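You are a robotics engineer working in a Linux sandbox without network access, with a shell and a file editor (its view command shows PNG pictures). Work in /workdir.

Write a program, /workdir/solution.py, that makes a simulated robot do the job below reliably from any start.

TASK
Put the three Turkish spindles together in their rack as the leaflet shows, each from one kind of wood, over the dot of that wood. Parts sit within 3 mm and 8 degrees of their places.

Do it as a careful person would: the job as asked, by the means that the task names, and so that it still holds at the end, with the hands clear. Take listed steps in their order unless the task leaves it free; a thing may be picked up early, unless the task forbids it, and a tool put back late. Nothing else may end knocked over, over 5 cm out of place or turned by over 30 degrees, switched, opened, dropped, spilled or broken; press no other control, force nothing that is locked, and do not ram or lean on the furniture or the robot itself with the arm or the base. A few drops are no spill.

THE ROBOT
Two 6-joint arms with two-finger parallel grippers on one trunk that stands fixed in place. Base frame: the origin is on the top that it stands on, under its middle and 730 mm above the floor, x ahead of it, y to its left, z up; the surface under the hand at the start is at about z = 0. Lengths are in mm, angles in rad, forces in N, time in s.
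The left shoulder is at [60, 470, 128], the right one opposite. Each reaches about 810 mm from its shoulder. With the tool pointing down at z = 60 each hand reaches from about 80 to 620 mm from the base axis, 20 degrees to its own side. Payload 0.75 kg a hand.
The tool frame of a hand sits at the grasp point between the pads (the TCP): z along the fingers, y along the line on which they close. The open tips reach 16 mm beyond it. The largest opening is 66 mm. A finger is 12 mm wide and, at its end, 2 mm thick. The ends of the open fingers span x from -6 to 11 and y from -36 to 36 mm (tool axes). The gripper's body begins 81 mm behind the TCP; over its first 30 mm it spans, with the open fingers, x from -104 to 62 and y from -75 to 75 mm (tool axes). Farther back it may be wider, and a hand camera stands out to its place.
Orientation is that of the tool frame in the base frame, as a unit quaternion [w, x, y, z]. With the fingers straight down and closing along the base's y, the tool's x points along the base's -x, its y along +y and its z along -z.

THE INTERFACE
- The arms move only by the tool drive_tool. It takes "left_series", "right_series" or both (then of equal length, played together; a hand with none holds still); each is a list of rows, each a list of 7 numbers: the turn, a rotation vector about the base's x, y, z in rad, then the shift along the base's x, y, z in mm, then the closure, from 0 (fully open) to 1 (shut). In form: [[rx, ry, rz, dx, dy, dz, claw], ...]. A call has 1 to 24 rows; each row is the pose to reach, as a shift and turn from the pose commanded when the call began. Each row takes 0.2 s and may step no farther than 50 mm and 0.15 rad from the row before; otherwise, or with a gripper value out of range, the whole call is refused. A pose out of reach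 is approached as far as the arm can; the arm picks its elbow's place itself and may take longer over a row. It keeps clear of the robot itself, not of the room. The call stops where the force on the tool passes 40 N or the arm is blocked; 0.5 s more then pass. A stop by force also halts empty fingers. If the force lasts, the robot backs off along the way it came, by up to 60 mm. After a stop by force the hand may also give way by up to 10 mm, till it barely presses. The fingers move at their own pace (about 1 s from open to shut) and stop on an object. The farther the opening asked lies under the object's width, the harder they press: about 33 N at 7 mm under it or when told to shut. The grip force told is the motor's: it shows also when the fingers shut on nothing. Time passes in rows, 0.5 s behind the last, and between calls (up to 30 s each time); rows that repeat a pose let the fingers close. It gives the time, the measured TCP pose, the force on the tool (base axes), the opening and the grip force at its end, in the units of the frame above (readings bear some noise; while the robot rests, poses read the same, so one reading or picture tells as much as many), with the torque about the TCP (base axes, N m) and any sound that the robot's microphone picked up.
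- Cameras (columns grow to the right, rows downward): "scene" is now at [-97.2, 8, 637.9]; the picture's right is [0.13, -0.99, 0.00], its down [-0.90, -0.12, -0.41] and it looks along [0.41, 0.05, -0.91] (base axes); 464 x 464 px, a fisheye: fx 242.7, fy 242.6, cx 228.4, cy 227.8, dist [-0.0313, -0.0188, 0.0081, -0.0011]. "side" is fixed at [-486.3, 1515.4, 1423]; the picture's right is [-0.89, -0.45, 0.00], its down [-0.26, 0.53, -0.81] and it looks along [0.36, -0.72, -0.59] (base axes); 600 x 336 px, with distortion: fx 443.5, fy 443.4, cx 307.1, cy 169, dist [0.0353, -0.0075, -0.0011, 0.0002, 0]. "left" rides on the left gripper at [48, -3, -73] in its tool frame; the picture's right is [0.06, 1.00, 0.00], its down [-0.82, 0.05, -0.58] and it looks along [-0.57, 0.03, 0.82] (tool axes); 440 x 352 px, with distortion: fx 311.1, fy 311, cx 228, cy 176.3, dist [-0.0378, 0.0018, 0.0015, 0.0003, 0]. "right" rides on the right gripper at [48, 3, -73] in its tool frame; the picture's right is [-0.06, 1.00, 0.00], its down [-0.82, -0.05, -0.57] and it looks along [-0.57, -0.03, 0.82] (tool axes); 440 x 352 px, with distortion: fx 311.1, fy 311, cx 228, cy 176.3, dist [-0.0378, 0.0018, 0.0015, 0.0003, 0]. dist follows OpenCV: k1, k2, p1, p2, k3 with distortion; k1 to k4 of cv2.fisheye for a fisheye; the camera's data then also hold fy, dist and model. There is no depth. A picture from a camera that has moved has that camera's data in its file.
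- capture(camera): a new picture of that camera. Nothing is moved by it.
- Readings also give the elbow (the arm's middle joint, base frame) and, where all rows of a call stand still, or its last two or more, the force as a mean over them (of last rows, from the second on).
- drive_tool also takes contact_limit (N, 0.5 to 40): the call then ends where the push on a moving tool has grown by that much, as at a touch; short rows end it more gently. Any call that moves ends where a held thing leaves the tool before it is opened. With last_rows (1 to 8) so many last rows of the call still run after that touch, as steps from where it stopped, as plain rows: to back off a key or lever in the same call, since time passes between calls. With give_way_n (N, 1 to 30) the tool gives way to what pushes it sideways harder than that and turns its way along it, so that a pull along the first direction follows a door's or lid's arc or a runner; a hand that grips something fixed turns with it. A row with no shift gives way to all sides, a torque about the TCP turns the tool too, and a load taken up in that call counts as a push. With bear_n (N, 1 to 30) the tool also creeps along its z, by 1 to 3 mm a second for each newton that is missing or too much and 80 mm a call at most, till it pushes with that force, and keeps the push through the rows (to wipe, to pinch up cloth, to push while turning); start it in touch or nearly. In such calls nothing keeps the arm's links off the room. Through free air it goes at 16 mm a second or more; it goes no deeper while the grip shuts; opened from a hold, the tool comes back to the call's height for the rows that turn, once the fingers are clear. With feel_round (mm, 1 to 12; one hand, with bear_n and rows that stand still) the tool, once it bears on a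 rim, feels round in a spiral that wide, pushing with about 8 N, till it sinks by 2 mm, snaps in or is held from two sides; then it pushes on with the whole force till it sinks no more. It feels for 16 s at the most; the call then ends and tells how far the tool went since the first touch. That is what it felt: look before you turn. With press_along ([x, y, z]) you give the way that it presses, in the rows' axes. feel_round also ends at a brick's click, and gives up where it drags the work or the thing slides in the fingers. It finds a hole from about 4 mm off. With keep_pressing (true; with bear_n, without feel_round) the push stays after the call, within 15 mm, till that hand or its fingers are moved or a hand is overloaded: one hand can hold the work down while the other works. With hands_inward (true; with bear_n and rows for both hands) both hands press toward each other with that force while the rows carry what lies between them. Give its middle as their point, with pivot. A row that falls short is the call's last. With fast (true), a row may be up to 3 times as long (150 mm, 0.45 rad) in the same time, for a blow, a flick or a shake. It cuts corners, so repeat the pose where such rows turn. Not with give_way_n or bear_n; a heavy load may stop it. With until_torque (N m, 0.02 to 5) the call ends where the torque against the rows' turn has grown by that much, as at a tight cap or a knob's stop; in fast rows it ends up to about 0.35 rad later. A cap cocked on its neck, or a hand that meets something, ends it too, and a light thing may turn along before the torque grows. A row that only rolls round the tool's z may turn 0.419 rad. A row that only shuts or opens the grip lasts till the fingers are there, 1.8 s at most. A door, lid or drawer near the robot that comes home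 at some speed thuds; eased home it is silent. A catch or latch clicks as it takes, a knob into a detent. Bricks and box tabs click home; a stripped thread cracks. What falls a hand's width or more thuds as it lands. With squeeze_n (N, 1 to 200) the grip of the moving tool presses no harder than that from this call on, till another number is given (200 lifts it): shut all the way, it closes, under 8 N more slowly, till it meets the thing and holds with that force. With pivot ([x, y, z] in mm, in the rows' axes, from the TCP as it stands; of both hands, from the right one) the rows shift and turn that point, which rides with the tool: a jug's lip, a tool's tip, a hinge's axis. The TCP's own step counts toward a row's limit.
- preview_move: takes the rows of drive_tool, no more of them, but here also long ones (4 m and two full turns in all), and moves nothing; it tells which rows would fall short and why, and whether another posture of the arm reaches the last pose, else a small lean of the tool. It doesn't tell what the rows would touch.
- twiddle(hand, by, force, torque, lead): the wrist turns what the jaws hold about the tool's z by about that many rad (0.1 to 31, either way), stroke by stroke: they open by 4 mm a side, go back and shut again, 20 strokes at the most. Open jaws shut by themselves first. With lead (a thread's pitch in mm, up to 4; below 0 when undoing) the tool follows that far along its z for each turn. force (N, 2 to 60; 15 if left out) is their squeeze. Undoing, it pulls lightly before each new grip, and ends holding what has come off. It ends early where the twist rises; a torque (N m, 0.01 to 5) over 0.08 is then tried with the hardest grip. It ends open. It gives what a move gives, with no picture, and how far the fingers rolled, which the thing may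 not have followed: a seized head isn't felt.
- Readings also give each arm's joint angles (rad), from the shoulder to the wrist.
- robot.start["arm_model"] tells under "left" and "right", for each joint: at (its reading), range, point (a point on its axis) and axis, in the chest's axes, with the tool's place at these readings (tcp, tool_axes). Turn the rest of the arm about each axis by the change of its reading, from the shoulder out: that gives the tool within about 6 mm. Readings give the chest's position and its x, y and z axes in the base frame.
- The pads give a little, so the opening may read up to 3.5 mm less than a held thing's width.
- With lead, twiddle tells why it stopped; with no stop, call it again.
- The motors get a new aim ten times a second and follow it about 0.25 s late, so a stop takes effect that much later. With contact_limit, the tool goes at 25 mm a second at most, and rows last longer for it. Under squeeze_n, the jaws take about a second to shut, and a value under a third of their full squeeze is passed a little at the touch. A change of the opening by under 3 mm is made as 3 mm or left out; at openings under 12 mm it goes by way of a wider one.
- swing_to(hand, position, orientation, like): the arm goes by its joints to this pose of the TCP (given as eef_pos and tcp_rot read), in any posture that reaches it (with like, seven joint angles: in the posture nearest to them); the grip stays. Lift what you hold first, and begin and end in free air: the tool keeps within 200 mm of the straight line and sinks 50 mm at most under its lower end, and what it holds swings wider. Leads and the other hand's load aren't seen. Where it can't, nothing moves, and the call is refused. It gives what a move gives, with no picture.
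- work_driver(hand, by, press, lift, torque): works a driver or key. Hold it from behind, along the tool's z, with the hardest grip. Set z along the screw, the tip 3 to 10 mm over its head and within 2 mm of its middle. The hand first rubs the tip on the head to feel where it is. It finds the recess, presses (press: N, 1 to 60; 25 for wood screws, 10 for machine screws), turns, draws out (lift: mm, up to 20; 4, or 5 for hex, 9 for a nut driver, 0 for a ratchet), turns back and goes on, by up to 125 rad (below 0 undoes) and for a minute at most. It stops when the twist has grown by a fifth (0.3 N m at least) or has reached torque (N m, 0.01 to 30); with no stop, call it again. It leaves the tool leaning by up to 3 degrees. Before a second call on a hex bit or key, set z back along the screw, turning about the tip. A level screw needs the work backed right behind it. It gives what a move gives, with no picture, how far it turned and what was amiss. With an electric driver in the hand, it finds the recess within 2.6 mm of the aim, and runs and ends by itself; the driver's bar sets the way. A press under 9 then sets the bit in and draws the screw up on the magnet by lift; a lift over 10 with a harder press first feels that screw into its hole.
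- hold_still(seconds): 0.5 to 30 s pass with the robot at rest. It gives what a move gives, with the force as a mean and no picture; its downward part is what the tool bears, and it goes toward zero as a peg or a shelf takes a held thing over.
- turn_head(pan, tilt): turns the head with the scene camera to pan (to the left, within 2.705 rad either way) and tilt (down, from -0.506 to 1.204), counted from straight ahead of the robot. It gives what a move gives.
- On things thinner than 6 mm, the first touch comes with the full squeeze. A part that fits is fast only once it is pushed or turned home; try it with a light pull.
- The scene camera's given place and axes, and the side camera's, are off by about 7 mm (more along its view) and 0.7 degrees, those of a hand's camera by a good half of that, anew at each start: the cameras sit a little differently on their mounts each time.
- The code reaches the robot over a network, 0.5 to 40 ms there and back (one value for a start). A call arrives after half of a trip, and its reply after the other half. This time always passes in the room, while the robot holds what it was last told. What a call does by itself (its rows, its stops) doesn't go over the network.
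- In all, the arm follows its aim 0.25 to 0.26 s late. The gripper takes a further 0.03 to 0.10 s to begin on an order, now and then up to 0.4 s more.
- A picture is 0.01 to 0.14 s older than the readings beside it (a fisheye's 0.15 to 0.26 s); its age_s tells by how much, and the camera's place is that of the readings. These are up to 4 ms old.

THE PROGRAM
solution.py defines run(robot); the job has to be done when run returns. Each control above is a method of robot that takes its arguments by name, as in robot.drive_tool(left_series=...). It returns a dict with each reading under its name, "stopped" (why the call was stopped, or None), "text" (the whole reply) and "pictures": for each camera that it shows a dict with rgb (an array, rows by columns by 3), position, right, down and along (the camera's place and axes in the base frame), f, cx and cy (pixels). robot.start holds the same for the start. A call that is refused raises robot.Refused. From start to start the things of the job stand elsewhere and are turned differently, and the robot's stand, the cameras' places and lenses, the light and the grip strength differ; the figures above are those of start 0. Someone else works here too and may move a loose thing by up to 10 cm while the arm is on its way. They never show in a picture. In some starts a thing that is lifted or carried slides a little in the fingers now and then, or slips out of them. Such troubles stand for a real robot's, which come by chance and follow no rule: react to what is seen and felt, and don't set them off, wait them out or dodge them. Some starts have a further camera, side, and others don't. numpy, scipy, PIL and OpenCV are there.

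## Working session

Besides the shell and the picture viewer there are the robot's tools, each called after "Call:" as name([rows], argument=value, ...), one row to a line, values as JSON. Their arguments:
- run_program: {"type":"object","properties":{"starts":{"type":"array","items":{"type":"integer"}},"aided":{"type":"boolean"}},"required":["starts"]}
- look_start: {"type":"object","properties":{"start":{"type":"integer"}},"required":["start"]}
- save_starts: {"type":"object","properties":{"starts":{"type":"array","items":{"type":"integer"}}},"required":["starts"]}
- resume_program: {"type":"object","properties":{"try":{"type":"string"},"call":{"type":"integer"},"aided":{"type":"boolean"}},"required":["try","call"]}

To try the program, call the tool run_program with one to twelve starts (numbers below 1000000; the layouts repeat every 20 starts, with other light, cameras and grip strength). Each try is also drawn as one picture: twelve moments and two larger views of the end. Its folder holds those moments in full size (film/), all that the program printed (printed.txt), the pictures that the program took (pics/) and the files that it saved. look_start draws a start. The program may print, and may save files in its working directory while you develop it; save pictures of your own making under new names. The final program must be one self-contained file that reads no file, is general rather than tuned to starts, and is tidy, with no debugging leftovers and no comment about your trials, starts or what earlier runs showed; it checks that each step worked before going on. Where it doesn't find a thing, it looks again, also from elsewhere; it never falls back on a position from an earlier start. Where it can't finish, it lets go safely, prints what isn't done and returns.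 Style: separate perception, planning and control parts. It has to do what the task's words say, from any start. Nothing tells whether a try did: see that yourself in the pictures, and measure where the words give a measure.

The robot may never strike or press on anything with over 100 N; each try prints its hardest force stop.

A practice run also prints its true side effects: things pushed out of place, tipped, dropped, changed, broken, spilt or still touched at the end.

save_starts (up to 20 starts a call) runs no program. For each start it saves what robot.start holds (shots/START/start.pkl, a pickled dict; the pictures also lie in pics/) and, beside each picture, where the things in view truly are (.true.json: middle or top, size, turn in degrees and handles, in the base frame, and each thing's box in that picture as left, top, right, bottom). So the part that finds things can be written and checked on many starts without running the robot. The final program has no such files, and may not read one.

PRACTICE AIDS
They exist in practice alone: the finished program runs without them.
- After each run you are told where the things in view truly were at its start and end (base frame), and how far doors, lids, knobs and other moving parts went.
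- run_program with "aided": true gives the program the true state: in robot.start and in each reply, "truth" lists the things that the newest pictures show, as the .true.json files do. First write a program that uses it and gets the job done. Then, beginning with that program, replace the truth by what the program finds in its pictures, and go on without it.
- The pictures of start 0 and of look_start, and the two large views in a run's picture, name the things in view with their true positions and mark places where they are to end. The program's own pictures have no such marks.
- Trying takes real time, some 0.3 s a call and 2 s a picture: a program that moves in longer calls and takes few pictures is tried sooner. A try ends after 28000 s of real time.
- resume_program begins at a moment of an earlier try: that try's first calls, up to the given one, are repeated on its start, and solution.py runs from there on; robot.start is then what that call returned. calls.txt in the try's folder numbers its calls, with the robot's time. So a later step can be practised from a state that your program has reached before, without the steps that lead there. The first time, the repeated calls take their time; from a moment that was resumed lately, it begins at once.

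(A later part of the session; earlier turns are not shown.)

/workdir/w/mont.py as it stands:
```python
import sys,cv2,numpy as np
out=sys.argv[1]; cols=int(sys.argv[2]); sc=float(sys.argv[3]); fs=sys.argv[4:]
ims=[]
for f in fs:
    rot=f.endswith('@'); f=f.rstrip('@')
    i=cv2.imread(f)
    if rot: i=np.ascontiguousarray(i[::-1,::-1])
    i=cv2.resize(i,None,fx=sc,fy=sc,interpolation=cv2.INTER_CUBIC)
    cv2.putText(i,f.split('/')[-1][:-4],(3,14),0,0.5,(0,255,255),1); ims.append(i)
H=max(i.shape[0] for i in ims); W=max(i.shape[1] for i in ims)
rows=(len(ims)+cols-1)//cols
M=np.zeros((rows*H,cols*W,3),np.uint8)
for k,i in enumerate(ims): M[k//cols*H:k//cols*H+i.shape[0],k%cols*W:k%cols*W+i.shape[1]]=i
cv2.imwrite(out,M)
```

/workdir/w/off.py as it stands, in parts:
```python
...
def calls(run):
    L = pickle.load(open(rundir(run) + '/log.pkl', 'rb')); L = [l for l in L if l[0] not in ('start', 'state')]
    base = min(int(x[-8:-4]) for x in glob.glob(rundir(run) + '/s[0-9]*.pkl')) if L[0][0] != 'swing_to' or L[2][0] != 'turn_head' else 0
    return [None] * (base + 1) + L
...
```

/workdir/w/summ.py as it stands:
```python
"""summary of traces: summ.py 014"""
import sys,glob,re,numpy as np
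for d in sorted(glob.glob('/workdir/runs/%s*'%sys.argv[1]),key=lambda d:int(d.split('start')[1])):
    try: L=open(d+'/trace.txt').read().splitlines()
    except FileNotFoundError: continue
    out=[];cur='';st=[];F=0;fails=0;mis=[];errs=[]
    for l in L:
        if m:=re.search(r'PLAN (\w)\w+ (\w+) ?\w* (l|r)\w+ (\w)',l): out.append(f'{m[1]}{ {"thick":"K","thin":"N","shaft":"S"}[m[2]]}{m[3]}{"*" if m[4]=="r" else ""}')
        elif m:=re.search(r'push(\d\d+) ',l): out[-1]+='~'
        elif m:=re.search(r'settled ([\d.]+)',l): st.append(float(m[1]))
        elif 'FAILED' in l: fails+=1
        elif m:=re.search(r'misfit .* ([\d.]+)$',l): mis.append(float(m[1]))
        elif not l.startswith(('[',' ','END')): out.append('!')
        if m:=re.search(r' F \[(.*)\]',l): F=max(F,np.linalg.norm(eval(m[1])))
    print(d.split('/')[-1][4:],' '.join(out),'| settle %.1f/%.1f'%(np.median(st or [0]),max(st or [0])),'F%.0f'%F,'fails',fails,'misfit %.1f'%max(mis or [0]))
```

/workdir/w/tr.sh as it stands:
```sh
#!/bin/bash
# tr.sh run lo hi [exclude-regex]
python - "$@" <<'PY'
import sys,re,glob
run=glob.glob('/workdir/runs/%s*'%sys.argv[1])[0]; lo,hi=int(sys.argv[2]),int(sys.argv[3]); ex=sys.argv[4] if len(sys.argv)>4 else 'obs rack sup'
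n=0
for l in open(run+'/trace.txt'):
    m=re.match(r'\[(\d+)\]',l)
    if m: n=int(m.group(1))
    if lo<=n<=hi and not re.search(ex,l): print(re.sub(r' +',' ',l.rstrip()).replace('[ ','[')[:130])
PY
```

Call:
run_program(starts=[101,102,110,105,113,114,115,116,117,118,119,120], aided=true)

```text
start 101: the program ran to its end; ended at 1049 s after 751 calls; force stops 0; side effects: none; picture: runs/016_start101/film.png
truly, at the start (base frame, mm): walnut thick arm middle [184.0, 293.0, 19.0], turned 48.0 degrees; walnut thin arm middle [275.0, -310.0, 19.0], turned -90.0 degrees; walnut shaft middle [406.0, -264.0, 72.0], turned -90.0 degrees; padauk thick arm middle [171.0, 192.0, 19.0], turned 137.0 degrees; padauk thin arm middle [275.0, -210.0, 19.0], turned -90.0 degrees; padauk shaft middle [404.0, -324.0, 72.0], turned -90.0 degrees; maple thick arm middle [438.0, 173.0, 19.0], turned 130.0 degrees; maple thin arm middle [275.0, -260.0, 19.0], turned -90.0 degrees; maple shaft middle [406.0, -204.0, 72.0], turned -90.0 degrees; spindle rack middle [315.0, 20.0, 68.0], turned -90.0 degrees; spindle rack kit board middle [335.0, 20.0, 27.0], turned -90.0 degrees; spindle rack leaflet middle [621.0, 20.0, 213.0], turned -90.0 degrees
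truly, at the end (base frame, mm): walnut thick arm middle [315.0, 132.0, 125.0], turned 90.0 degrees; walnut thin arm middle [315.0, 132.0, 125.0], turned -91.0 degrees; walnut shaft middle [316.0, 131.0, 106.0], turned -139.0 degrees; padauk thick arm middle [315.0, 20.0, 125.0], turned 90.0 degrees; padauk thin arm middle [315.0, 20.0, 125.0], turned -90.0 degrees; padauk shaft middle [315.0, 20.0, 106.0], turned -40.0 degrees; maple thick arm middle [315.0, -92.0, 125.0], turned 90.0 degrees; maple thin arm middle [316.0, -92.0, 125.0], turned -90.0 degrees; maple shaft middle [316.0, -92.0, 106.0], turned -140.0 degrees
Note: a part is not to be seen.
END 751 t=1049 cpu 183 wall 1669 {'swing_to': 395, 'turn_head': 1, 'capture': 131, 'drive_tool': 713}

start 102: the program ran to its end; ended at 964 s after 695 calls; force stops 0; side effects: none; picture: runs/016_start102/film.png
truly, at the start (base frame, mm): walnut thick arm middle [485.0, 65.0, 19.0], turned 78.0 degrees; walnut thin arm middle [275.0, -360.0, 19.0], turned -90.0 degrees; walnut shaft middle [406.0, -314.0, 72.0], turned -90.0 degrees; padauk thick arm middle [284.0, 328.0, 19.0], turned -65.0 degrees; padauk thin arm middle [275.0, -260.0, 19.0], turned -90.0 degrees; padauk shaft middle [404.0, -374.0, 72.0], turned -90.0 degrees; maple thick arm middle [200.0, 173.0, 19.0], turned -107.0 degrees; maple thin arm middle [275.0, -310.0, 19.0], turned -90.0 degrees; maple shaft middle [406.0, -254.0, 72.0], turned -90.0 degrees; spindle rack middle [315.0, -30.0, 68.0], turned -90.0 degrees; spindle rack kit board middle [335.0, -30.0, 27.0], turned -90.0 degrees; spindle rack leaflet middle [621.0, -30.0, 213.0], turned -90.0 degrees
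truly, at the end (base frame, mm): walnut thick arm middle [315.0, 82.0, 125.0], turned -90.0 degrees; walnut thin arm middle [315.0, 82.0, 125.0], turned -90.0 degrees; walnut shaft middle [315.0, 82.0, 106.0], turned -59.0 degrees; padauk thick arm middle [315.0, -30.0, 125.0], turned -90.0 degrees; padauk thin arm middle [315.0, -30.0, 125.0], turned -90.0 degrees; padauk shaft middle [315.0, -30.0, 106.0], turned -41.0 degrees; maple thick arm middle [315.0, -142.0, 125.0], turned 90.0 degrees; maple thin arm middle [315.0, -142.0, 125.0], turned -90.0 degrees; maple shaft middle [315.0, -141.0, 106.0], turned -79.0 degrees
END 695 t=964 cpu 123 wall 1498 {'swing_to': 313, 'turn_head': 1, 'capture': 116, 'drive_tool': 723}

start 110: the program ran to its end; ended at 1050 s after 739 calls; force stops 0; side effects: none; picture: runs/016_start110/film.png
truly, at the start (base frame, mm): walnut thick arm middle [232.0, 301.0, 19.0], turned 108.0 degrees; walnut thin arm middle [275.0, -310.0, 19.0], turned -90.0 degrees; walnut shaft middle [406.0, -264.0, 72.0], turned -90.0 degrees; padauk thick arm middle [181.0, 101.0, 19.0], turned 163.0 degrees; padauk thin arm middle [275.0, -210.0, 19.0], turned -90.0 degrees; padauk shaft middle [404.0, -324.0, 72.0], turned -90.0 degrees; maple thick arm middle [447.0, 176.0, 19.0], turned -176.0 degrees; maple thin arm middle [275.0, -260.0, 19.0], turned -90.0 degrees; maple shaft middle [406.0, -204.0, 72.0], turned -90.0 degrees; spindle rack middle [315.0, 20.0, 68.0], turned -90.0 degrees; spindle rack kit board middle [335.0, 20.0, 27.0], turned -90.0 degrees; spindle rack leaflet middle [621.0, 20.0, 213.0], turned -90.0 degrees
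truly, at the end (base frame, mm): walnut thick arm middle [315.0, 132.0, 125.0], turned 90.0 degrees; walnut thin arm middle [315.0, 132.0, 125.0], turned -90.0 degrees; walnut shaft middle [315.0, 132.0, 106.0], turned -118.0 degrees; padauk thick arm middle [315.0, 20.0, 125.0], turned 90.0 degrees; padauk thin arm middle [315.0, 20.0, 125.0], turned -90.0 degrees; padauk shaft middle [315.0, 19.0, 106.0], turned -41.0 degrees; maple thick arm middle [315.0, -92.0, 125.0], turned 90.0 degrees; maple thin arm middle [315.0, -92.0, 125.0], turned -91.0 degrees; maple shaft middle [314.0, -92.0, 106.0], turned -77.0 degrees
Note: the maple thin arm has slid in the fingers.
END 739 t=1050 cpu 170 wall 1683 {'swing_to': 356, 'turn_head': 1, 'capture': 125, 'drive_tool': 779}

start 105: the program ran to its end; ended at 1190 s after 845 calls; force stops 0; side effects: none; picture: runs/016_start105/film.png
truly, at the start (base frame, mm): walnut thick arm middle [438.0, 268.0, 19.0], turned 90.0 degrees; walnut thin arm middle [275.0, -360.0, 19.0], turned -90.0 degrees; walnut shaft middle [406.0, -314.0, 72.0], turned -90.0 degrees; padauk thick arm middle [445.0, 25.0, 19.0], turned 2.0 degrees; padauk thin arm middle [275.0, -260.0, 19.0], turned -90.0 degrees; padauk shaft middle [404.0, -374.0, 72.0], turned -90.0 degrees; maple thick arm middle [259.0, 297.0, 19.0], turned 48.0 degrees; maple thin arm middle [275.0, -310.0, 19.0], turned -90.0 degrees; maple shaft middle [406.0, -254.0, 72.0], turned -90.0 degrees; spindle rack middle [315.0, -30.0, 68.0], turned -90.0 degrees; spindle rack kit board middle [335.0, -30.0, 27.0], turned -90.0 degrees; spindle rack leaflet middle [621.0, -30.0, 213.0], turned -90.0 degrees
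truly, at the end (base frame, mm): walnut thick arm middle [315.0, 82.0, 125.0], turned 90.0 degrees; walnut thin arm middle [315.0, 82.0, 125.0], turned -90.0 degrees; walnut shaft middle [314.0, 82.0, 106.0], turned -74.0 degrees; padauk thick arm middle [315.0, -30.0, 125.0], turned -90.0 degrees; padauk thin arm middle [315.0, -30.0, 125.0], turned -90.0 degrees; padauk shaft middle [315.0, -29.0, 106.0], turned -72.0 degrees; maple thick arm middle [315.0, -142.0, 125.0], turned 90.0 degrees; maple thin arm middle [315.0, -142.0, 125.0], turned -90.0 degrees; maple shaft middle [316.0, -143.0, 106.0], turned -170.0 degrees
END 845 t=1190 cpu 174 wall 1890 {'swing_to': 411, 'turn_head': 1, 'capture': 128, 'drive_tool': 939}

start 113: the program ran to its end; ended at 1102 s after 765 calls; force stops 0; side effects: none; picture: runs/016_start113/film.png
truly, at the start (base frame, mm): walnut thick arm middle [396.0, -18.0, 19.0], turned -92.0 degrees; walnut thin arm middle [275.0, -410.0, 19.0], turned -90.0 degrees; walnut shaft middle [406.0, -364.0, 72.0], turned -90.0 degrees; padauk thick arm middle [378.0, 282.0, 19.0], turned 175.0 degrees; padauk thin arm middle [275.0, -310.0, 19.0], turned -90.0 degrees; padauk shaft middle [404.0, -424.0, 72.0], turned -90.0 degrees; maple thick arm middle [209.0, 289.0, 19.0], turned -90.0 degrees; maple thin arm middle [275.0, -360.0, 19.0], turned -90.0 degrees; maple shaft middle [406.0, -304.0, 72.0], turned -90.0 degrees; spindle rack middle [315.0, -80.0, 68.0], turned -90.0 degrees; spindle rack kit board middle [335.0, -80.0, 27.0], turned -90.0 degrees; spindle rack leaflet middle [621.0, -80.0, 213.0], turned -90.0 degrees
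truly, at the end (base frame, mm): walnut thick arm middle [315.0, 32.0, 125.0], turned 90.0 degrees; walnut thin arm middle [315.0, 32.0, 125.0], turned -90.0 degrees; walnut shaft middle [315.0, 32.0, 106.0], turned -70.0 degrees; padauk thick arm middle [315.0, -80.0, 125.0], turned 90.0 degrees; padauk thin arm middle [315.0, -80.0, 125.0], turned -90.0 degrees; padauk shaft middle [315.0, -80.0, 106.0], turned -50.0 degrees; maple thick arm middle [315.0, -192.0, 125.0], turned -90.0 degrees; maple thin arm middle [316.0, -192.0, 125.0], turned -90.0 degrees; maple shaft middle [316.0, -192.0, 106.0], turned -158.0 degrees; spindle rack middle [315.0, -80.0, 68.0], turned -90.0 degrees
END 765 t=1102 cpu 120 wall 1711 {'swing_to': 305, 'turn_head': 1, 'capture': 114, 'drive_tool': 962}

start 114: the program ran to its end; ended at 990 s after 710 calls; force stops 0; side effects: none; picture: runs/016_start114/film.png
truly, at the start (base frame, mm): walnut thick arm middle [323.0, 414.0, 19.0], turned 33.0 degrees; walnut thin arm middle [275.0, -260.0, 19.0], turned -90.0 degrees; walnut shaft middle [406.0, -214.0, 72.0], turned -90.0 degrees; padauk thick arm middle [244.0, 305.0, 19.0], turned 146.0 degrees; padauk thin arm middle [275.0, -160.0, 19.0], turned -90.0 degrees; padauk shaft middle [404.0, -274.0, 72.0], turned -90.0 degrees; maple thick arm middle [472.0, 410.0, 19.0], turned -4.0 degrees; maple thin arm middle [275.0, -210.0, 19.0], turned -90.0 degrees; maple shaft middle [406.0, -154.0, 72.0], turned -90.0 degrees; spindle rack middle [315.0, 70.0, 68.0], turned -90.0 degrees; spindle rack kit board middle [335.0, 70.0, 27.0], turned -90.0 degrees; spindle rack leaflet middle [621.0, 70.0, 213.0], turned -90.0 degrees
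truly, at the end (base frame, mm): walnut thick arm middle [315.0, 182.0, 125.0], turned -90.0 degrees; walnut thin arm middle [315.0, 182.0, 125.0], turned -90.0 degrees; walnut shaft middle [315.0, 182.0, 106.0], turned -129.0 degrees; padauk thick arm middle [315.0, 70.0, 125.0], turned 90.0 degrees; padauk thin arm middle [315.0, 70.0, 125.0], turned 90.0 degrees; padauk shaft middle [315.0, 71.0, 106.0], turned -176.0 degrees; maple thick arm middle [315.0, -42.0, 125.0], turned -90.0 degrees; maple thin arm middle [315.0, -42.0, 125.0], turned -90.0 degrees; maple shaft middle [315.0, -42.0, 106.0], turned -81.0 degrees; spindle rack middle [315.0, 70.0, 68.0], turned -90.0 degrees
END 710 t=990 cpu 109 wall 1555 {'swing_to': 285, 'turn_head': 1, 'capture': 108, 'drive_tool': 851}

start 115: the program ran to its end; ended at 983 s after 705 calls; force stops 0; side effects: none; picture: runs/016_start115/film.png
truly, at the start (base frame, mm): walnut thick arm middle [225.0, 254.0, 19.0], turned 31.0 degrees; walnut thin arm middle [275.0, -310.0, 19.0], turned -90.0 degrees; walnut shaft middle [406.0, -264.0, 72.0], turned -90.0 degrees; padauk thick arm middle [460.0, 317.0, 19.0], turned 50.0 degrees; padauk thin arm middle [275.0, -210.0, 19.0], turned -90.0 degrees; padauk shaft middle [404.0, -324.0, 72.0], turned -90.0 degrees; maple thick arm middle [430.0, 161.0, 19.0], turned 139.0 degrees; maple thin arm middle [275.0, -260.0, 19.0], turned -90.0 degrees; maple shaft middle [406.0, -204.0, 72.0], turned -90.0 degrees; spindle rack middle [315.0, 20.0, 68.0], turned -90.0 degrees; spindle rack kit board middle [335.0, 20.0, 27.0], turned -90.0 degrees; spindle rack leaflet middle [621.0, 20.0, 213.0], turned -90.0 degrees
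truly, at the end (base frame, mm): walnut thick arm middle [315.0, 132.0, 125.0], turned 90.0 degrees; walnut thin arm middle [315.0, 132.0, 125.0], turned -90.0 degrees; walnut shaft middle [315.0, 132.0, 106.0], turned -157.0 degrees; padauk thick arm middle [315.0, 20.0, 125.0], turned 90.0 degrees; padauk thin arm middle [315.0, 20.0, 125.0], turned -89.0 degrees; padauk shaft middle [315.0, 20.0, 106.0], turned -39.0 degrees; maple thick arm middle [315.0, -92.0, 125.0], turned 90.0 degrees; maple thin arm middle [316.0, -92.0, 125.0], turned -91.0 degrees; maple shaft middle [316.0, -92.0, 106.0], turned 102.0 degrees
Note: the maple thin arm has slid in the fingers.
END 705 t=983 cpu 120 wall 1589 {'swing_to': 297, 'turn_head': 1, 'capture': 114, 'drive_tool': 842}

start 116: the program ran to its end; ended at 993 s after 712 calls; force stops 0; side effects: none; picture: runs/016_start116/film.png
truly, at the start (base frame, mm): walnut thick arm middle [364.0, 389.0, 19.0], turned -92.0 degrees; walnut thin arm middle [275.0, -310.0, 19.0], turned -90.0 degrees; walnut shaft middle [406.0, -264.0, 72.0], turned -90.0 degrees; padauk thick arm middle [186.0, 278.0, 19.0], turned -134.0 degrees; padauk thin arm middle [275.0, -210.0, 19.0], turned -90.0 degrees; padauk shaft middle [404.0, -324.0, 72.0], turned -90.0 degrees; maple thick arm middle [455.0, 259.0, 19.0], turned -6.0 degrees; maple thin arm middle [275.0, -260.0, 19.0], turned -90.0 degrees; maple shaft middle [406.0, -204.0, 72.0], turned -90.0 degrees; spindle rack middle [315.0, 20.0, 68.0], turned -90.0 degrees; spindle rack kit board middle [335.0, 20.0, 27.0], turned -90.0 degrees; spindle rack leaflet middle [622.0, 18.0, 213.0], turned -91.0 degrees
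truly, at the end (base frame, mm): walnut thick arm middle [315.0, 132.0, 125.0], turned -90.0 degrees; walnut thin arm middle [315.0, 133.0, 125.0], turned -90.0 degrees; walnut shaft middle [315.0, 133.0, 106.0], turned -48.0 degrees; padauk thick arm middle [315.0, 20.0, 125.0], turned 90.0 degrees; padauk thin arm middle [315.0, 21.0, 125.0], turned -89.0 degrees; padauk shaft middle [316.0, 21.0, 106.0], turned -40.0 degrees; maple thick arm middle [315.0, -92.0, 125.0], turned -90.0 degrees; maple thin arm middle [315.0, -92.0, 125.0], turned -89.0 degrees; maple shaft middle [316.0, -91.0, 106.0], turned 110.0 degrees
Note: the padauk thin arm has slid in the fingers.
Note: the grip on the maple thin arm failed.
END 712 t=993 cpu 141 wall 1582 {'swing_to': 319, 'turn_head': 1, 'capture': 110, 'drive_tool': 777}

start 117: the program ran to its end; ended at 1132 s after 785 calls; force stops 0; side effects: none; picture: runs/016_start117/film.png
truly, at the start (base frame, mm): walnut thick arm middle [200.0, 261.0, 19.0], turned 139.0 degrees; walnut thin arm middle [275.0, -260.0, 19.0], turned -90.0 degrees; walnut shaft middle [406.0, -214.0, 72.0], turned -90.0 degrees; padauk thick arm middle [284.0, 387.0, 19.0], turned 89.0 degrees; padauk thin arm middle [275.0, -160.0, 19.0], turned -90.0 degrees; padauk shaft middle [404.0, -274.0, 72.0], turned -90.0 degrees; maple thick arm middle [476.0, 315.0, 19.0], turned 81.0 degrees; maple thin arm middle [275.0, -210.0, 19.0], turned -90.0 degrees; maple shaft middle [406.0, -154.0, 72.0], turned -90.0 degrees; spindle rack middle [315.0, 70.0, 68.0], turned -90.0 degrees; spindle rack kit board middle [335.0, 70.0, 27.0], turned -90.0 degrees; spindle rack leaflet middle [621.0, 70.0, 213.0], turned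 -90.0 degrees
truly, at the end (base frame, mm): walnut thick arm middle [315.0, 182.0, 125.0], turned 90.0 degrees; walnut thin arm middle [315.0, 182.0, 125.0], turned -90.0 degrees; walnut shaft middle [315.0, 181.0, 106.0], turned -142.0 degrees; padauk thick arm middle [315.0, 70.0, 125.0], turned 90.0 degrees; padauk thin arm middle [315.0, 70.0, 125.0], turned 90.0 degrees; padauk shaft middle [315.0, 70.0, 106.0], turned -175.0 degrees; maple thick arm middle [315.0, -42.0, 125.0], turned 90.0 degrees; maple thin arm middle [315.0, -42.0, 125.0], turned -90.0 degrees; maple shaft middle [314.0, -41.0, 106.0], turned -80.0 degrees; spindle rack middle [315.0, 70.0, 68.0], turned -90.0 degrees
Note: the right arm was stopped: stopped (right hand): the arm was blocked (upper arm on something outside); the commanded pose is now the measured one.
Note: the maple thick arm has been moved.
Note: the maple thick arm is not where it was.
END 785 t=1132 cpu 155 wall 1790 {'swing_to': 342, 'turn_head': 1, 'capture': 118, 'drive_tool': 962}

start 118: the program ran to its end; ended at 1207 s after 837 calls; force stops 0; side effects: none; picture: runs/016_start118/film.png
truly, at the start (base frame, mm): walnut thick arm middle [463.0, 105.0, 19.0], turned -175.0 degrees; walnut thin arm middle [275.0, -260.0, 19.0], turned -90.0 degrees; walnut shaft middle [406.0, -214.0, 72.0], turned -90.0 degrees; padauk thick arm middle [446.0, 191.0, 19.0], turned 34.0 degrees; padauk thin arm middle [275.0, -160.0, 19.0], turned -90.0 degrees; padauk shaft middle [404.0, -274.0, 72.0], turned -90.0 degrees; maple thick arm middle [203.0, 335.0, 19.0], turned 94.0 degrees; maple thin arm middle [275.0, -210.0, 19.0], turned -90.0 degrees; maple shaft middle [406.0, -154.0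, 72.0], turned -90.0 degrees; spindle rack middle [315.0, 70.0, 68.0], turned -90.0 degrees; spindle rack kit board middle [335.0, 70.0, 27.0], turned -90.0 degrees; spindle rack leaflet middle [621.0, 70.0, 213.0], turned -90.0 degrees
truly, at the end (base frame, mm): walnut thick arm middle [315.0, 182.0, 125.0], turned 90.0 degrees; walnut thin arm middle [315.0, 182.0, 125.0], turned -90.0 degrees; walnut shaft middle [314.0, 183.0, 106.0], turned -140.0 degrees; padauk thick arm middle [315.0, 70.0, 125.0], turned 90.0 degrees; padauk thin arm middle [315.0, 70.0, 125.0], turned -90.0 degrees; padauk shaft middle [315.0, 70.0, 106.0], turned -38.0 degrees; maple thick arm middle [315.0, -42.0, 125.0], turned -90.0 degrees; maple thin arm middle [316.0, -42.0, 125.0], turned -91.0 degrees; maple shaft middle [315.0, -42.0, 106.0], turned -172.0 degrees
Note: the right arm was stopped: stopped (right hand): the arm was blocked (upper arm on something outside); the commanded pose is now the measured one.
Note: the walnut thin arm has slid in the fingers.
END 837 t=1207 cpu 163 wall 1941 {'swing_to': 391, 'turn_head': 1, 'capture': 125, 'drive_tool': 1045}

start 119: the program ran to its end; ended at 983 s after 688 calls; force stops 0; side effects: none; picture: runs/016_start119/film.png
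truly, at the start (base frame, mm): walnut thick arm middle [492.0, 356.0, 19.0], turned 152.0 degrees; walnut thin arm middle [275.0, -310.0, 19.0], turned -90.0 degrees; walnut shaft middle [406.0, -264.0, 72.0], turned -90.0 degrees; padauk thick arm middle [435.0, 261.0, 19.0], turned 151.0 degrees; padauk thin arm middle [275.0, -210.0, 19.0], turned -90.0 degrees; padauk shaft middle [404.0, -324.0, 72.0], turned -90.0 degrees; maple thick arm middle [220.0, 189.0, 19.0], turned 95.0 degrees; maple thin arm middle [275.0, -260.0, 19.0], turned -90.0 degrees; maple shaft middle [406.0, -204.0, 72.0], turned -90.0 degrees; spindle rack middle [315.0, 20.0, 68.0], turned -90.0 degrees; spindle rack kit board middle [335.0, 20.0, 27.0], turned -90.0 degrees; spindle rack leaflet middle [621.0, 20.0, 213.0], turned -90.0 degrees
truly, at the end (base frame, mm): walnut thick arm middle [315.0, 132.0, 125.0], turned 90.0 degrees; walnut thin arm middle [315.0, 132.0, 125.0], turned -90.0 degrees; walnut shaft middle [315.0, 132.0, 106.0], turned -140.0 degrees; padauk thick arm middle [315.0, 20.0, 125.0], turned 90.0 degrees; padauk thin arm middle [315.0, 20.0, 125.0], turned -90.0 degrees; padauk shaft middle [316.0, 20.0, 106.0], turned -30.0 degrees; maple thick arm middle [315.0, -92.0, 125.0], turned -90.0 degrees; maple thin arm middle [315.0, -92.0, 125.0], turned -89.0 degrees; maple shaft middle [314.0, -91.0, 106.0], turned -81.0 degrees
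END 688 t=983 cpu 114 wall 1539 {'swing_to': 290, 'turn_head': 1, 'capture': 106, 'drive_tool': 822}

start 120: the program ran to its end; ended at 2916 s after 2171 calls; force stops 12, the hardest at 48 N; side effects: none; picture: runs/016_start120/film.png
truly, at the start (base frame, mm): walnut thick arm middle [320.0, 277.0, 19.0], turned 84.0 degrees; walnut thin arm middle [275.0, -310.0, 19.0], turned -90.0 degrees; walnut shaft middle [406.0, -264.0, 72.0], turned -90.0 degrees; padauk thick arm middle [431.0, 74.0, 19.0], turned -131.0 degrees; padauk thin arm middle [275.0, -210.0, 19.0], turned -90.0 degrees; padauk shaft middle [404.0, -324.0, 72.0], turned -90.0 degrees; maple thick arm middle [195.0, 140.0, 19.0], turned 18.0 degrees; maple thin arm middle [275.0, -260.0, 19.0], turned -90.0 degrees; maple shaft middle [406.0, -204.0, 72.0], turned -90.0 degrees; spindle rack middle [315.0, 20.0, 68.0], turned -90.0 degrees; spindle rack kit board middle [335.0, 20.0, 27.0], turned -90.0 degrees; spindle rack leaflet middle [621.0, 20.0, 213.0], turned -90.0 degrees
truly, at the end (base frame, mm): walnut thick arm middle [315.0, 132.0, 125.0], turned -90.0 degrees; walnut thin arm middle [275.0, -310.0, 19.0], turned -90.0 degrees; walnut shaft middle [315.0, 131.0, 106.0], turned -168.0 degrees; padauk thick arm middle [315.0, 20.0, 125.0], turned -90.0 degrees; padauk thin arm middle [315.0, 20.0, 125.0], turned -90.0 degrees; padauk shaft middle [316.0, 20.0, 106.0], turned -49.0 degrees; maple thick arm middle [315.0, -93.0, 125.0], turned 90.0 degrees; maple thin arm middle [315.0, 132.0, 125.0], turned -91.0 degrees; maple shaft middle [406.0, -204.0, 72.0], turned -90.0 degrees
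en moved.
Note: the left arm was stopped: None.
Note: the maple thin arm has been moved.
Note: the left arm was stopped: None.
Note: the left arm was stopped: None.
Note: the left arm was stopped: None.
Note: the left arm was stopped: None.
Note: the left arm was stopped: None.
Note: the left arm was stopped: None.
Note: the left arm was stopped: None.
Note: the left arm was stopped: None.
Note: the left arm was stopped: None.
Note: the left arm was stopped: None.
Note: the left arm was stopped: None.
Note: the left arm was stopped: None.
Not done: the maple spindle, from its thin arm on.
END 2171 t=2916 cpu 305 wall 3159 {'swing_to': 967, 'turn_head': 1, 'capture': 268, 'drive_tool': 1421}
```

```bash
cd /workdir/w && python summ.py 016 | cut -c1-230; ./tr.sh 016_start120 0 330 'obs rack|settled|push|grip|block' | cut -c1-110 | head -120
```

```text
start101 ! wKl~ wNr* wNl wSr pKl pNr pSr mKl* mKr~ mNr mSr | settle 0.6/2.0 F32 fails 6 misfit 1.9
start102 wKl* wKl wNr* wNl wSr pKl pNr pSr mKl* mKr mNr mSr | settle 0.9/2.0 F28 fails 4 misfit 1.4
start105 wKl wNr* wNl wSr~~ pKl pNr pSr mKl* mKr~~ mNr~ mSr pSr | settle 0.9/2.4 F27 fails 3 misfit 3.0
start110 wKl wNr* wNl~~~ wSr~ pKl pNr pSr mKl* mKr mNr ! mSr | settle 0.7/1.7 F29 fails 4 misfit 1.7
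start113 wKl* wKl~ wNr wSr pKl* pKr~~ pNr~ pSr mKl* mKr~~ mNr mSr | settle 0.8/2.5 F31 fails 7 misfit 1.5
start114 wKl wNr* wNl wSr~~~ pKl pNr* pNl pSr mKl~ mNr mSr~~~~~~ | settle 1.0/3.2 F28 fails 2 misfit 1.6
start115 wKl wNr* wNl wSr~ pKl pNr~~ pSr mKl* mKr~~~ mNr ! mSr | settle 0.8/2.1 F28 fails 1 misfit 1.8
start116 wKl wNr* wNl wSr pKl~~ pNr ! pSr mKl* mKr mNr ! mNr mSr | settle 0.7/2.1 F25 fails 8 misfit 1.7
start117 ! wKl wNr* wNl~ wSr~~~~~~~~ pKl pNr* pNl pSr~ mKl ! ! mKl mNr mSr | settle 1.0/3.5 F27 fails 7 misfit 1.8
start118 ! wKl wNr* wNl ! wSr wSl pKl pNr* pNl pSr~~~~~~ mKl~ mNr~ mSr~~~~~~~~ | settle 0.9/3.0 F28 fails 3 misfit 2.5
start119 wKl wNr* wNl wSr~~~ pKl pNr~ pSr~~~~ mKl* mKr~~ mNr mSr | settle 0.8/2.8 F26 fails 3 misfit 2.0
start120 wKl wNl ! wNr* wNl ! wNl ! wNl ! wNl ! wNl wNl ! wNl ! wNl ! wNl wNl ! wNl ! wNl wNl ! wNl ! wNl* ! wNl ! wNl wNl ! ! wNl ! wNl ! wNl wNl ! wNl ! wNl ! pKl pNr pSr mKl* mKr mNl* ! mNl* ! mNl* ! mNl* ! mNl* ! mNl* ! mNl* !
[4] located rack [330. 18. 9.] up [0. 0. 1.] sup 0.66 n 275 err [14.6 -2.1 -0.5] tilt 0/0
[4] located board [348. 18. 0.] up [0. -0. 1.] sup 0.85 n 134
[4] located stand [546. 20. 0.] up [0. -0. 1.] sup 0.65 n 160
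[39] SEARCH t=44 cpu=8
[46] located walnut thick arm [331. 278. 17.] up [-0. 0. 1.] sup 0.81 n 71 err [10.6 0.6 -1.6] tilt 0/0
[46] located maple thin arm [180. 379. 12.] up [-0. 1. 0.] sup 0.69 n 42 err [-95.3 638.9 -6.7] tilt 0/0
[50] located maple thick arm [207. 141. 16.] up [0. 0. 1.] sup 0.81 n 93 err [11.8 0.5 -3.3] tilt 0/0
[53] located padauk thick arm [443. 76. 17.] up [0. 0. 1.] sup 0.77 n 84 err [11.7 1.9 -2. ] tilt 0/0
[59] obs walnut shaft sup 0.84 n 15 step 0.9 err [14.4 -1. 0.1] tilt 1/1
[59] obs padauk shaft FAILED n 14
[59] located maple thin arm [289. -261. 16.] up [0. 0. 1.] sup 0.73 n 81 err [13.7 -1.1 -2.8] tilt 0/0
[59] located padauk thin arm [289. -211. 16.] up [-0. 0. 1.] sup 0.69 n 73 err [13.5 -0.6 -2.6] tilt 0/0
[61] obs maple shaft sup 0.81 n 21 step 0.8 err [13.9 -0.9 0.1] tilt 1/1
[63] obs padauk shaft sup 0.85 n 23 step 0.7 err [13. -2.4 0.1] tilt 1/1
[63] INSPECT walnut thick arm t=109 cpu=52
[66] obs walnut thick arm sup 0.82 n 145 step 1.8 err [10.5 -0.5 -1.1] tilt 0/0
[68] obs walnut thick arm sup 0.82 n 145 step 3.3 err [10.4 -0.7 -0.5] tilt 0/0
[68] PICK walnut thick arm t=116 cpu=53
[68] PLAN walnut thick arm left direct cost 0.22 [0.55 0.07 2.22 0.18 0.79 1.86]
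[74] obs walnut thick arm sup 0.85 n 98 step 1.0 err [10.5 -0.6 -0.4] tilt 0/0
[76] obs walnut thick arm sup 0.85 n 100 step 1.1 err [10.5 -0.6 -0.4] tilt 0/0
[78] obs walnut thick arm sup 0.84 n 101 step 1.2 err [10.6 -0.5 -0.4] tilt 0/0
[81] obs walnut thick arm sup 0.83 n 81 step 0.4 err [10.3 -0.8 -0.4] tilt 0/0
[83] obs walnut thick arm sup 0.82 n 81 step 0.8 err [10.3 0.3 -1. ] tilt 0/0
[83] PUT_IN left t=136 cpu=55
[86] obs walnut thick arm sup 0.78 n 81 step 1.0 err [12.6 -1. -0.5] tilt 1/1
[90] obs walnut thick arm sup 0.80 n 81 step 1.2 err [11.5 -1.6 -1.5] tilt 0/1
[92] obs walnut thick arm sup 0.80 n 81 step 0.9 err [11.7 -1.6 -1. ] tilt 0/0
[96] obs walnut thick arm sup 0.76 n 81 step 2.2 err [10.7 -0.8 -0.5] tilt 0/0
[96] home walnut thick arm True beside 0.4 short -0.7
[99] INSPECT walnut thick arm t=157 cpu=56
[103] obs walnut thick arm sup 0.83 n 93 step 1.5 err [11.4 -0.6 -0. ] tilt 0/0
[105] obs walnut thick arm sup 0.74 n 115 step 1.7 err [11.4 -0.5 -0.1] tilt 0/0
[105] misfit walnut thick arm 0.47
[105] INSPECT walnut thin arm t=164 cpu=58
[107] obs walnut thin arm sup 0.68 n 114 step 4.3 err [-88.8 686.9 -8. ] tilt 8/0
[110] obs maple thin arm sup 0.69 n 108 step 2.2 err [-88. 636.3 -8.3] tilt 8/0
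[110] INSPECT walnut thin arm t=171 cpu=59
[113] obs maple thin arm sup 0.85 n 117 step 2.5 err [13.6 -1.3 -0.6] tilt 0/0
[116] obs maple thin arm sup 0.83 n 119 step 1.6 err [13.6 -1.2 -0.8] tilt 0/0
[116] PICK walnut thin arm t=178 cpu=60
[116] PLAN walnut thin arm left direct cost 1.06 [0.96 -0.35 2.67 -0.21 0.87 2.65]
[123] obs walnut thin arm sup 0.63 n 113 step 1.4 err [-87.4 687.5 -10.6] tilt 11/0
[125] obs walnut thin arm FAILED n 110
Note: the walnut thin arm has been moved.
[126] INSPECT walnut thin arm t=194 cpu=61
[130] obs walnut thin arm sup 0.63 n 112 step 3.1 err [-87.5 687.3 -10.8] tilt 10/0
[132] obs maple thin arm sup 0.66 n 114 step 0.6 err [-87.9 637.3 -9.8] tilt 14/0
[132] PICK walnut thin arm t=199 cpu=62
[132] PLAN walnut thin arm right relay cost 0.12 [0.75 0.04 2.24 0.03 0.9 -2.37]
[139] obs maple thin arm sup 0.81 n 88 step 1.5 err [13.5 -1.3 -0.5] tilt 0/0
[142] obs maple thin arm sup 0.82 n 95 step 1.1 err [13.5 -1.4 -0.3] tilt 0/0
[144] obs maple thin arm sup 0.84 n 99 step 0.7 err [13.5 -1.4 -0.2] tilt 0/0
[147] obs maple thin arm sup 0.79 n 79 step 0.4 err [13.7 -1.5 0.2] tilt 0/0
[149] obs maple thin arm sup 0.83 n 79 step 0.2 err [13.2 -1.1 0.6] tilt 0/0
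[149] PUT_DOWN right t=222 cpu=64
[153] obs maple thin arm sup 0.71 n 78 step 0.9 err [12.5 -1. 1.9] tilt 1/1
[158] PICK walnut thin arm t=235 cpu=64
[158] PLAN walnut thin arm left direct cost 1.27 [1.04 -0.27 2.61 -0.27 0.97 2.75]
[164] obs walnut thin arm FAILED n 105
Note: the walnut thin arm has been moved.
[165] INSPECT walnut thin arm t=245 cpu=65
[169] obs walnut thin arm sup 0.62 n 113 step 2.9 err [-87.4 687.1 -10.2] tilt 15/0
[171] obs walnut thin arm sup 0.66 n 114 step 1.1 err [-87.7 687.2 -9.5] tilt 14/0
[171] PICK walnut thin arm t=251 cpu=66
[171] PLAN walnut thin arm left direct cost 1.24 [1.03 -0.27 2.61 -0.26 0.97 2.74]
[176] obs walnut thin arm FAILED n 106
Note: the walnut thin arm has been moved.
[177] INSPECT walnut thin arm t=258 cpu=66
[181] obs walnut thin arm sup 0.64 n 113 step 4.5 err [-87.8 687.2 -9.6] tilt 13/0
[183] obs walnut thin arm sup 0.67 n 113 step 0.4 err [-87.7 687.3 -9.4] tilt 15/0
[183] PICK walnut thin arm t=263 cpu=67
[183] PLAN walnut thin arm left direct cost 1.28 [1.04 -0.26 2.61 -0.27 0.98 2.76]
[188] obs walnut thin arm sup 0.61 n 104 step 2.0 err [-88.2 687.4 -10.8] tilt 12/0
[190] obs walnut thin arm FAILED n 110
Note: the walnut thin arm has been moved.
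[191] INSPECT walnut thin arm t=274 cpu=68
[195] obs walnut thin arm sup 0.67 n 109 step 1.7 err [-89. 687.9 -16.6] tilt 4/0
[197] obs walnut thin arm sup 0.67 n 112 step 1.3 err [-88.8 687.7 -15.9] tilt 3/0
[197] PICK walnut thin arm t=279 cpu=69
[197] PLAN walnut thin arm left direct cost 0.96 [0.81 -0.35 2.67 -0.06 0.86 2.39]
[203] obs walnut thin arm sup 0.62 n 106 step 1.7 err [-88.9 687.1 -14.7] tilt 2/0
[206] obs walnut thin arm FAILED n 110
Note: the walnut thin arm has been moved.
[207] INSPECT walnut thin arm t=293 cpu=70
[212] obs maple thin arm sup 0.63 n 90 step 0.9 err [87.2 527. 0.1] tilt 2/0
[214] obs maple thin arm sup 0.65 n 90 step 1.4 err [87.2 526.9 -0. ] tilt 2/0
[214] INSPECT walnut thin arm t=299 cpu=71
[219] obs walnut thin arm sup 0.86 n 87 step 0.6 err [-163.3 159.6 -15.1] tilt 0/0
[223] obs walnut thin arm sup 0.73 n 118 step 1.1 err [-163.4 159.3 -15.3] tilt 0/0
[223] PICK walnut thin arm t=312 cpu=72
[223] PLAN walnut thin arm left direct cost 1.19 [1.51 0.73 1.2 -0.01 0.87 -0.08]
[230] obs maple thin arm sup 0.84 n 84 step 1.1 err [12.8 -0.9 -0. ] tilt 0/0
[233] obs maple thin arm sup 0.78 n 113 step 0.9 err [12.8 -1. -0.1] tilt 0/0
[236] obs maple thin arm sup 0.80 n 111 step 0.9 err [12.8 -1. -0.2] tilt 0/0
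[239] obs maple thin arm sup 0.77 n 89 step 1.3 err [12.5 -1.2 -0.2] tilt 0/0
[241] obs maple thin arm sup 0.73 n 89 step 0.6 err [12.5 -1.8 0.3] tilt 0/1
[241] PUT_DOWN left t=336 cpu=74
[244] obs maple thin arm sup 0.74 n 89 step 1.4 err [12.6 -2. 0.5] tilt 0/0
[250] PICK walnut thin arm t=348 cpu=74
[250] PLAN walnut thin arm left direct cost 0.96 [0.8 -0.35 2.67 -0.04 0.86 2.37]
[256] obs walnut thin arm sup 0.62 n 105 step 1.0 err [-88.4 687.5 -14.6] tilt 2/0
[259] obs walnut thin arm FAILED n 110
Note: the walnut thin arm has been moved.
[260] INSPECT walnut thin arm t=362 cpu=75
[264] obs walnut thin arm sup 0.68 n 116 step 1.9 err [-88.2 687.6 -10.7] tilt 8/0
[266] obs walnut thin arm sup 0.62 n 114 step 3.3 err [-88.1 687.6 -10.4] tilt 8/0
[266] PICK walnut thin arm t=367 cpu=76
[266] PLAN walnut thin arm left direct cost 0.88 [0.88 -0.29 2.62 -0.12 0.93 2.5 ]
[271] obs maple thin arm sup 0.61 n 141 step 0.9 err [63.9 453.4 3.6] tilt 9/0
[274] obs maple thin arm FAILED n 110
Note: the maple thin arm has been moved.
[275] INSPECT walnut thin arm t=380 cpu=77
[279] obs maple thin arm sup 0.86 n 87 step 0.9 err [11.6 -0.5 -0.5] tilt 0/0
[282] obs maple thin arm sup 0.73 n 118 step 1.5 err [11.7 -0.9 -0.9] tilt 0/0
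[282] INSPECT walnut thin arm t=389 cpu=78
[289] obs walnut thin arm sup 0.66 n 114 step 0.7 err [-87.7 687.7 -9.7] tilt 15/0
[291] obs walnut thin arm sup 0.60 n 118 step 1.1 err [-87.2 687.9 -10. ] tilt 14/0
[291] PICK walnut thin arm t=399 cpu=79
[291] PLAN walnut thin arm left direct cost 1.07 [0.99 -0.24 2.58 -0.23 1. 2.65]
```

```bash
cd /workdir/runs && grep -n -B6 -A3 "STOPPED" 016_start117/trace.txt 016_start118/trace.txt | cut -c1-190
```

```text
016_start117/trace.txt-31-[59] located block [ 405. -152.    9.] up [0. 0. 1.] sup 0.82 n 54 
016_start117/trace.txt-32-[59]   obs walnut shaft FAILED n 14
016_start117/trace.txt-33-[59]   obs maple shaft sup 0.66 n 18 step 0.5 err [-0.8  2.4  0.1] tilt 1/1
016_start117/trace.txt-34-[59] located maple thin arm [ 274. -207.   17.] up [0.   0.01 1.  ] sup 0.78 n 82 err [-1.2  2.8 -2.1] tilt 0/0
016_start117/trace.txt-35-[61]   obs rack sup 0.82 n 93 step 2.1 err [ 2.3  3.6 -0.5] tilt 0/0
016_start117/trace.txt-36-[61]   obs walnut shaft sup 0.83 n 15 step 1.4 err [1.  2.5 0.1] tilt 2/1
016_start117/trace.txt:37:[62] STOPPED stopped (right hand): the arm was blocked (upper arm on something outside); the commanded pose is now the measured one
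016_start117/trace.txt-38-Note: the right arm was stopped: stopped (right hand): the arm was blocked (upper arm on something outside); the commanded pose is now the measured one.
016_start117/trace.txt-39-[62] INSPECT walnut thick arm t=102 cpu=48
016_start117/trace.txt-40-[65]   obs rack sup 0.73 n 131 step 2.3 err [ 0.5  2.6 -0.5] tilt 0/0
--
016_start118/trace.txt-32-[62] located block [ 404. -152.    9.] up [0. 0. 1.] sup 0.84 n 38 
016_start118/trace.txt-33-[62]   obs walnut shaft sup 0.84 n 23 step 0.6 err [-0.2  3.   0. ] tilt 1/1
016_start118/trace.txt-34-[62]   obs maple shaft sup 0.78 n 21 step 1.0 err [-0.5  3.4  0.1] tilt 1/1
016_start118/trace.txt-35-[64]   obs rack sup 0.71 n 144 step 1.5 err [-2.5  2.7 -0.5] tilt 0/0
016_start118/trace.txt-36-[64] located block [ 404. -273.    9.] up [0. 0. 1.] sup 0.83 n 36 
016_start118/trace.txt-37-[64]   obs padauk shaft sup 0.84 n 24 step 0.7 err [0.3 1.8 0.1] tilt 1/1
016_start118/trace.txt:38:[65] STOPPED stopped (right hand): the arm was blocked (upper arm on something outside); the commanded pose is now the measured one
016_start118/trace.txt-39-Note: the right arm was stopped: stopped (right hand): the arm was blocked (upper arm on something outside); the commanded pose is now the measured one.
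016_start118/trace.txt-40-[65] INSPECT walnut thick arm t=112 cpu=52
016_start118/trace.txt-41-[68]   obs rack sup 0.79 n 20 step 1.7 err [-1.7  2.6 -0.5] tilt 0/0
```

```bash
cd /workdir/w && cat > /tmp/t.py <<'EOF'
import sys; sys.path.insert(0,'/workdir/w')
from off import *
for run,n in (('016_start117',62),('016_start118',65)):
    C=calls(run)
    for k in range(n-4,n+3):
        nm,kw,r=C[k]
        if nm=='capture': continue
        s=kw.get('hand') or 'right'
        print(run,k,nm,s,'goal',np.round(kw.get('position',[0]),0),np.round(kw.get('like',[0]),2),'\n     at',r[s+'_eef_pos'],r[s+'_joint angles'],'elbow',r[s+'_elbow'],r['stopped'], r['time_s'])
    print(C[n][2]['text'][:600])
EOF
python /tmp/t.py; python mont.py /tmp/m.png 3 0.75 ../runs/016_start120/o0046.jpg ../runs/016_start120/o0107.jpg ../runs/016_start120/o0110.jpg ../runs/016_start120/o0123.jpg ../runs/016_start120/o0113.jpg ../runs/016_start120/o0195.jpg
```

```text
016_start117 58 swing_to right goal [ 255. -239.  234.] [ 0.88 -0.2   0.    1.78 -0.02  1.55 -0.81] 
     at [258.9, -235.3, 226.0] [0.88, -0.169, 0.0, 1.766, -0.017, 1.548, -0.813] elbow [65.0, -464.1, 433.9] None 91.2
016_start117 60 swing_to right goal [ 371. -223.  231.] [ 0.68  0.12  0.    1.41 -0.02  1.6  -0.31] 
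     at [368.4, -223.9, 226.3] [0.684, 0.119, 0.0, 1.429, -0.019, 1.595, -0.314] elbow [133.0, -410.0, 418.9] None 96.6
016_start117 62 swing_to right goal [ 176. -353.  227.] [ 0.81 -0.66  0.    2.14 -0.01  1.65  0.17] 
     at [222.8, -316.5, 234.6] [0.764, -0.422, 0.0, 1.965, -0.01, 1.635, 0.044] elbow [9.8, -518.0, 426.0] stopped (right hand): the arm was blocked (upper arm on something outside); the commanded pose is now the measured one 102.2
016_start117 63 swing_to right goal [ 258. -440.  308.] [ 0.15 -0.5   0.    1.78  0.    1.84  0.15] 
     at [260.5, -439.1, 299.3] [0.15, -0.482, 0.0, 1.791, 0.002, 1.836, 0.145] elbow [-25.1, -483.0, 421.0] None 103.7
016_start117 64 swing_to left goal [202. 266. 122.] [ 0.87 -0.08  0.    2.07  0.11  1.48  0.47] 
     at [203.7, 267.5, 123.8] [0.867, -0.086, 0.0, 2.065, 0.106, 1.478, 0.461] elbow [82.0, 443.9, 431.9] None 105.2
time_s: 102.2
left_eef_pos: [260.3, 440.0, 303.2]
left_tcp_rot: [0.005, -0.003, 1.0, -0.001]
left_ft_force: [0.1, 0.9, 1.5]
left_moment: [-0.08, 0.08, -0.06]
left_width: 66.0
left_finger_force: 0.0
left_joint angles: [0.148, -0.487, 0.0, 1.782, 0.0, 1.838, 0.155]
left_elbow: [-27.1, 483.1, 421.0]
right_eef_pos: [222.8, -316.5, 234.6]
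right_tcp_rot: [-0.014, -0.352, 0.936, -0.012]
right_ft_force: [-2.6, -4.2, -6.6]
right_moment: [-0.08, 0.22, 0.02]
right_width: 66.0
right_finger_force: 0.0
right_joint angles: [0.764, -0.422, 0.0, 1.965, -0.01, 1.635, 0.044]
right_elbow: [9.8, -518.0, 426.0]
the
016_start118 61 swing_to right goal [ 331. -148.  224.] [0.83 0.2  0.   1.32 0.09 1.61 0.91] 
     at [328.6, -149.9, 218.7] [0.831, 0.204, 0.0, 1.339, 0.087, 1.607, 0.897] elbow [140.0, -382.2, 410.1] None 102.2
016_start118 63 swing_to right goal [ 393. -381.  229.] [ 0.21 -0.07  0.    1.66  0.08  1.53 -1.11] 
     at [395.1, -379.3, 218.5] [0.218, -0.04, 0.0, 1.653, 0.08, 1.531, -1.101] elbow [106.0, -460.1, 430.1] None 108.3
016_start118 65 swing_to right goal [ 218. -376.  220.] [ 0.44 -0.59  0.    2.13  0.09  1.59 -0.88] 
     at [226.1, -375.9, 217.3] [0.433, -0.555, 0.0, 2.119, 0.079, 1.59, -0.888] elbow [-38.1, -515.1, 413.9] stopped (right hand): the arm was blocked (upper arm on something outside); the commanded pose is now the measured one 112.0
016_start118 66 swing_to right goal [ 261. -441.  305.] [ 0.15 -0.49  0.    1.78 -0.    1.84  0.15] 
     at [258.9, -440.4, 301.2] [0.15, -0.49, 0.0, 1.791, -0.002, 1.84, 0.148] elbow [-28.2, -482.9, 420.8] None 113.5
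016_start118 67 swing_to left goal [441. 127. 124.] [ 0.72  0.53  0.    1.15  0.03  1.41 -0.36] 
     at [438.3, 132.4, 116.0] [0.717, 0.538, 0.0, 1.166, 0.028, 1.415, -0.36] elbow [214.1, 335.0, 354.9] None 115.4
time_s: 112.0
left_eef_pos: [260.0, 440.4, 303.7]
left_tcp_rot: [0.006, -0.004, 1.0, 0.001]
left_ft_force: [-2.7, -0.3, -4.9]
left_moment: [-0.06, -0.27, -0.06]
left_width: 66.0
left_finger_force: 0.1
left_joint angles: [0.15, -0.49, 0.0, 1.782, -0.003, 1.838, 0.155]
left_elbow: [-28.0, 483.0, 421.0]
right_eef_pos: [226.1, -375.9, 217.3]
right_tcp_rot: [0.003, -0.613, 0.789, 0.04]
right_ft_force: [-0.2, -0.7, -0.7]
right_moment: [-0.18, 0.13, 0.05]
right_width: 66.0
right_finger_force: 0.0
right_joint angles: [0.433, -0.555, 0.0, 2.119, 0.079, 1.59, -0.888]
right_elbow: [-38.1, -515.1, 413.9]
```

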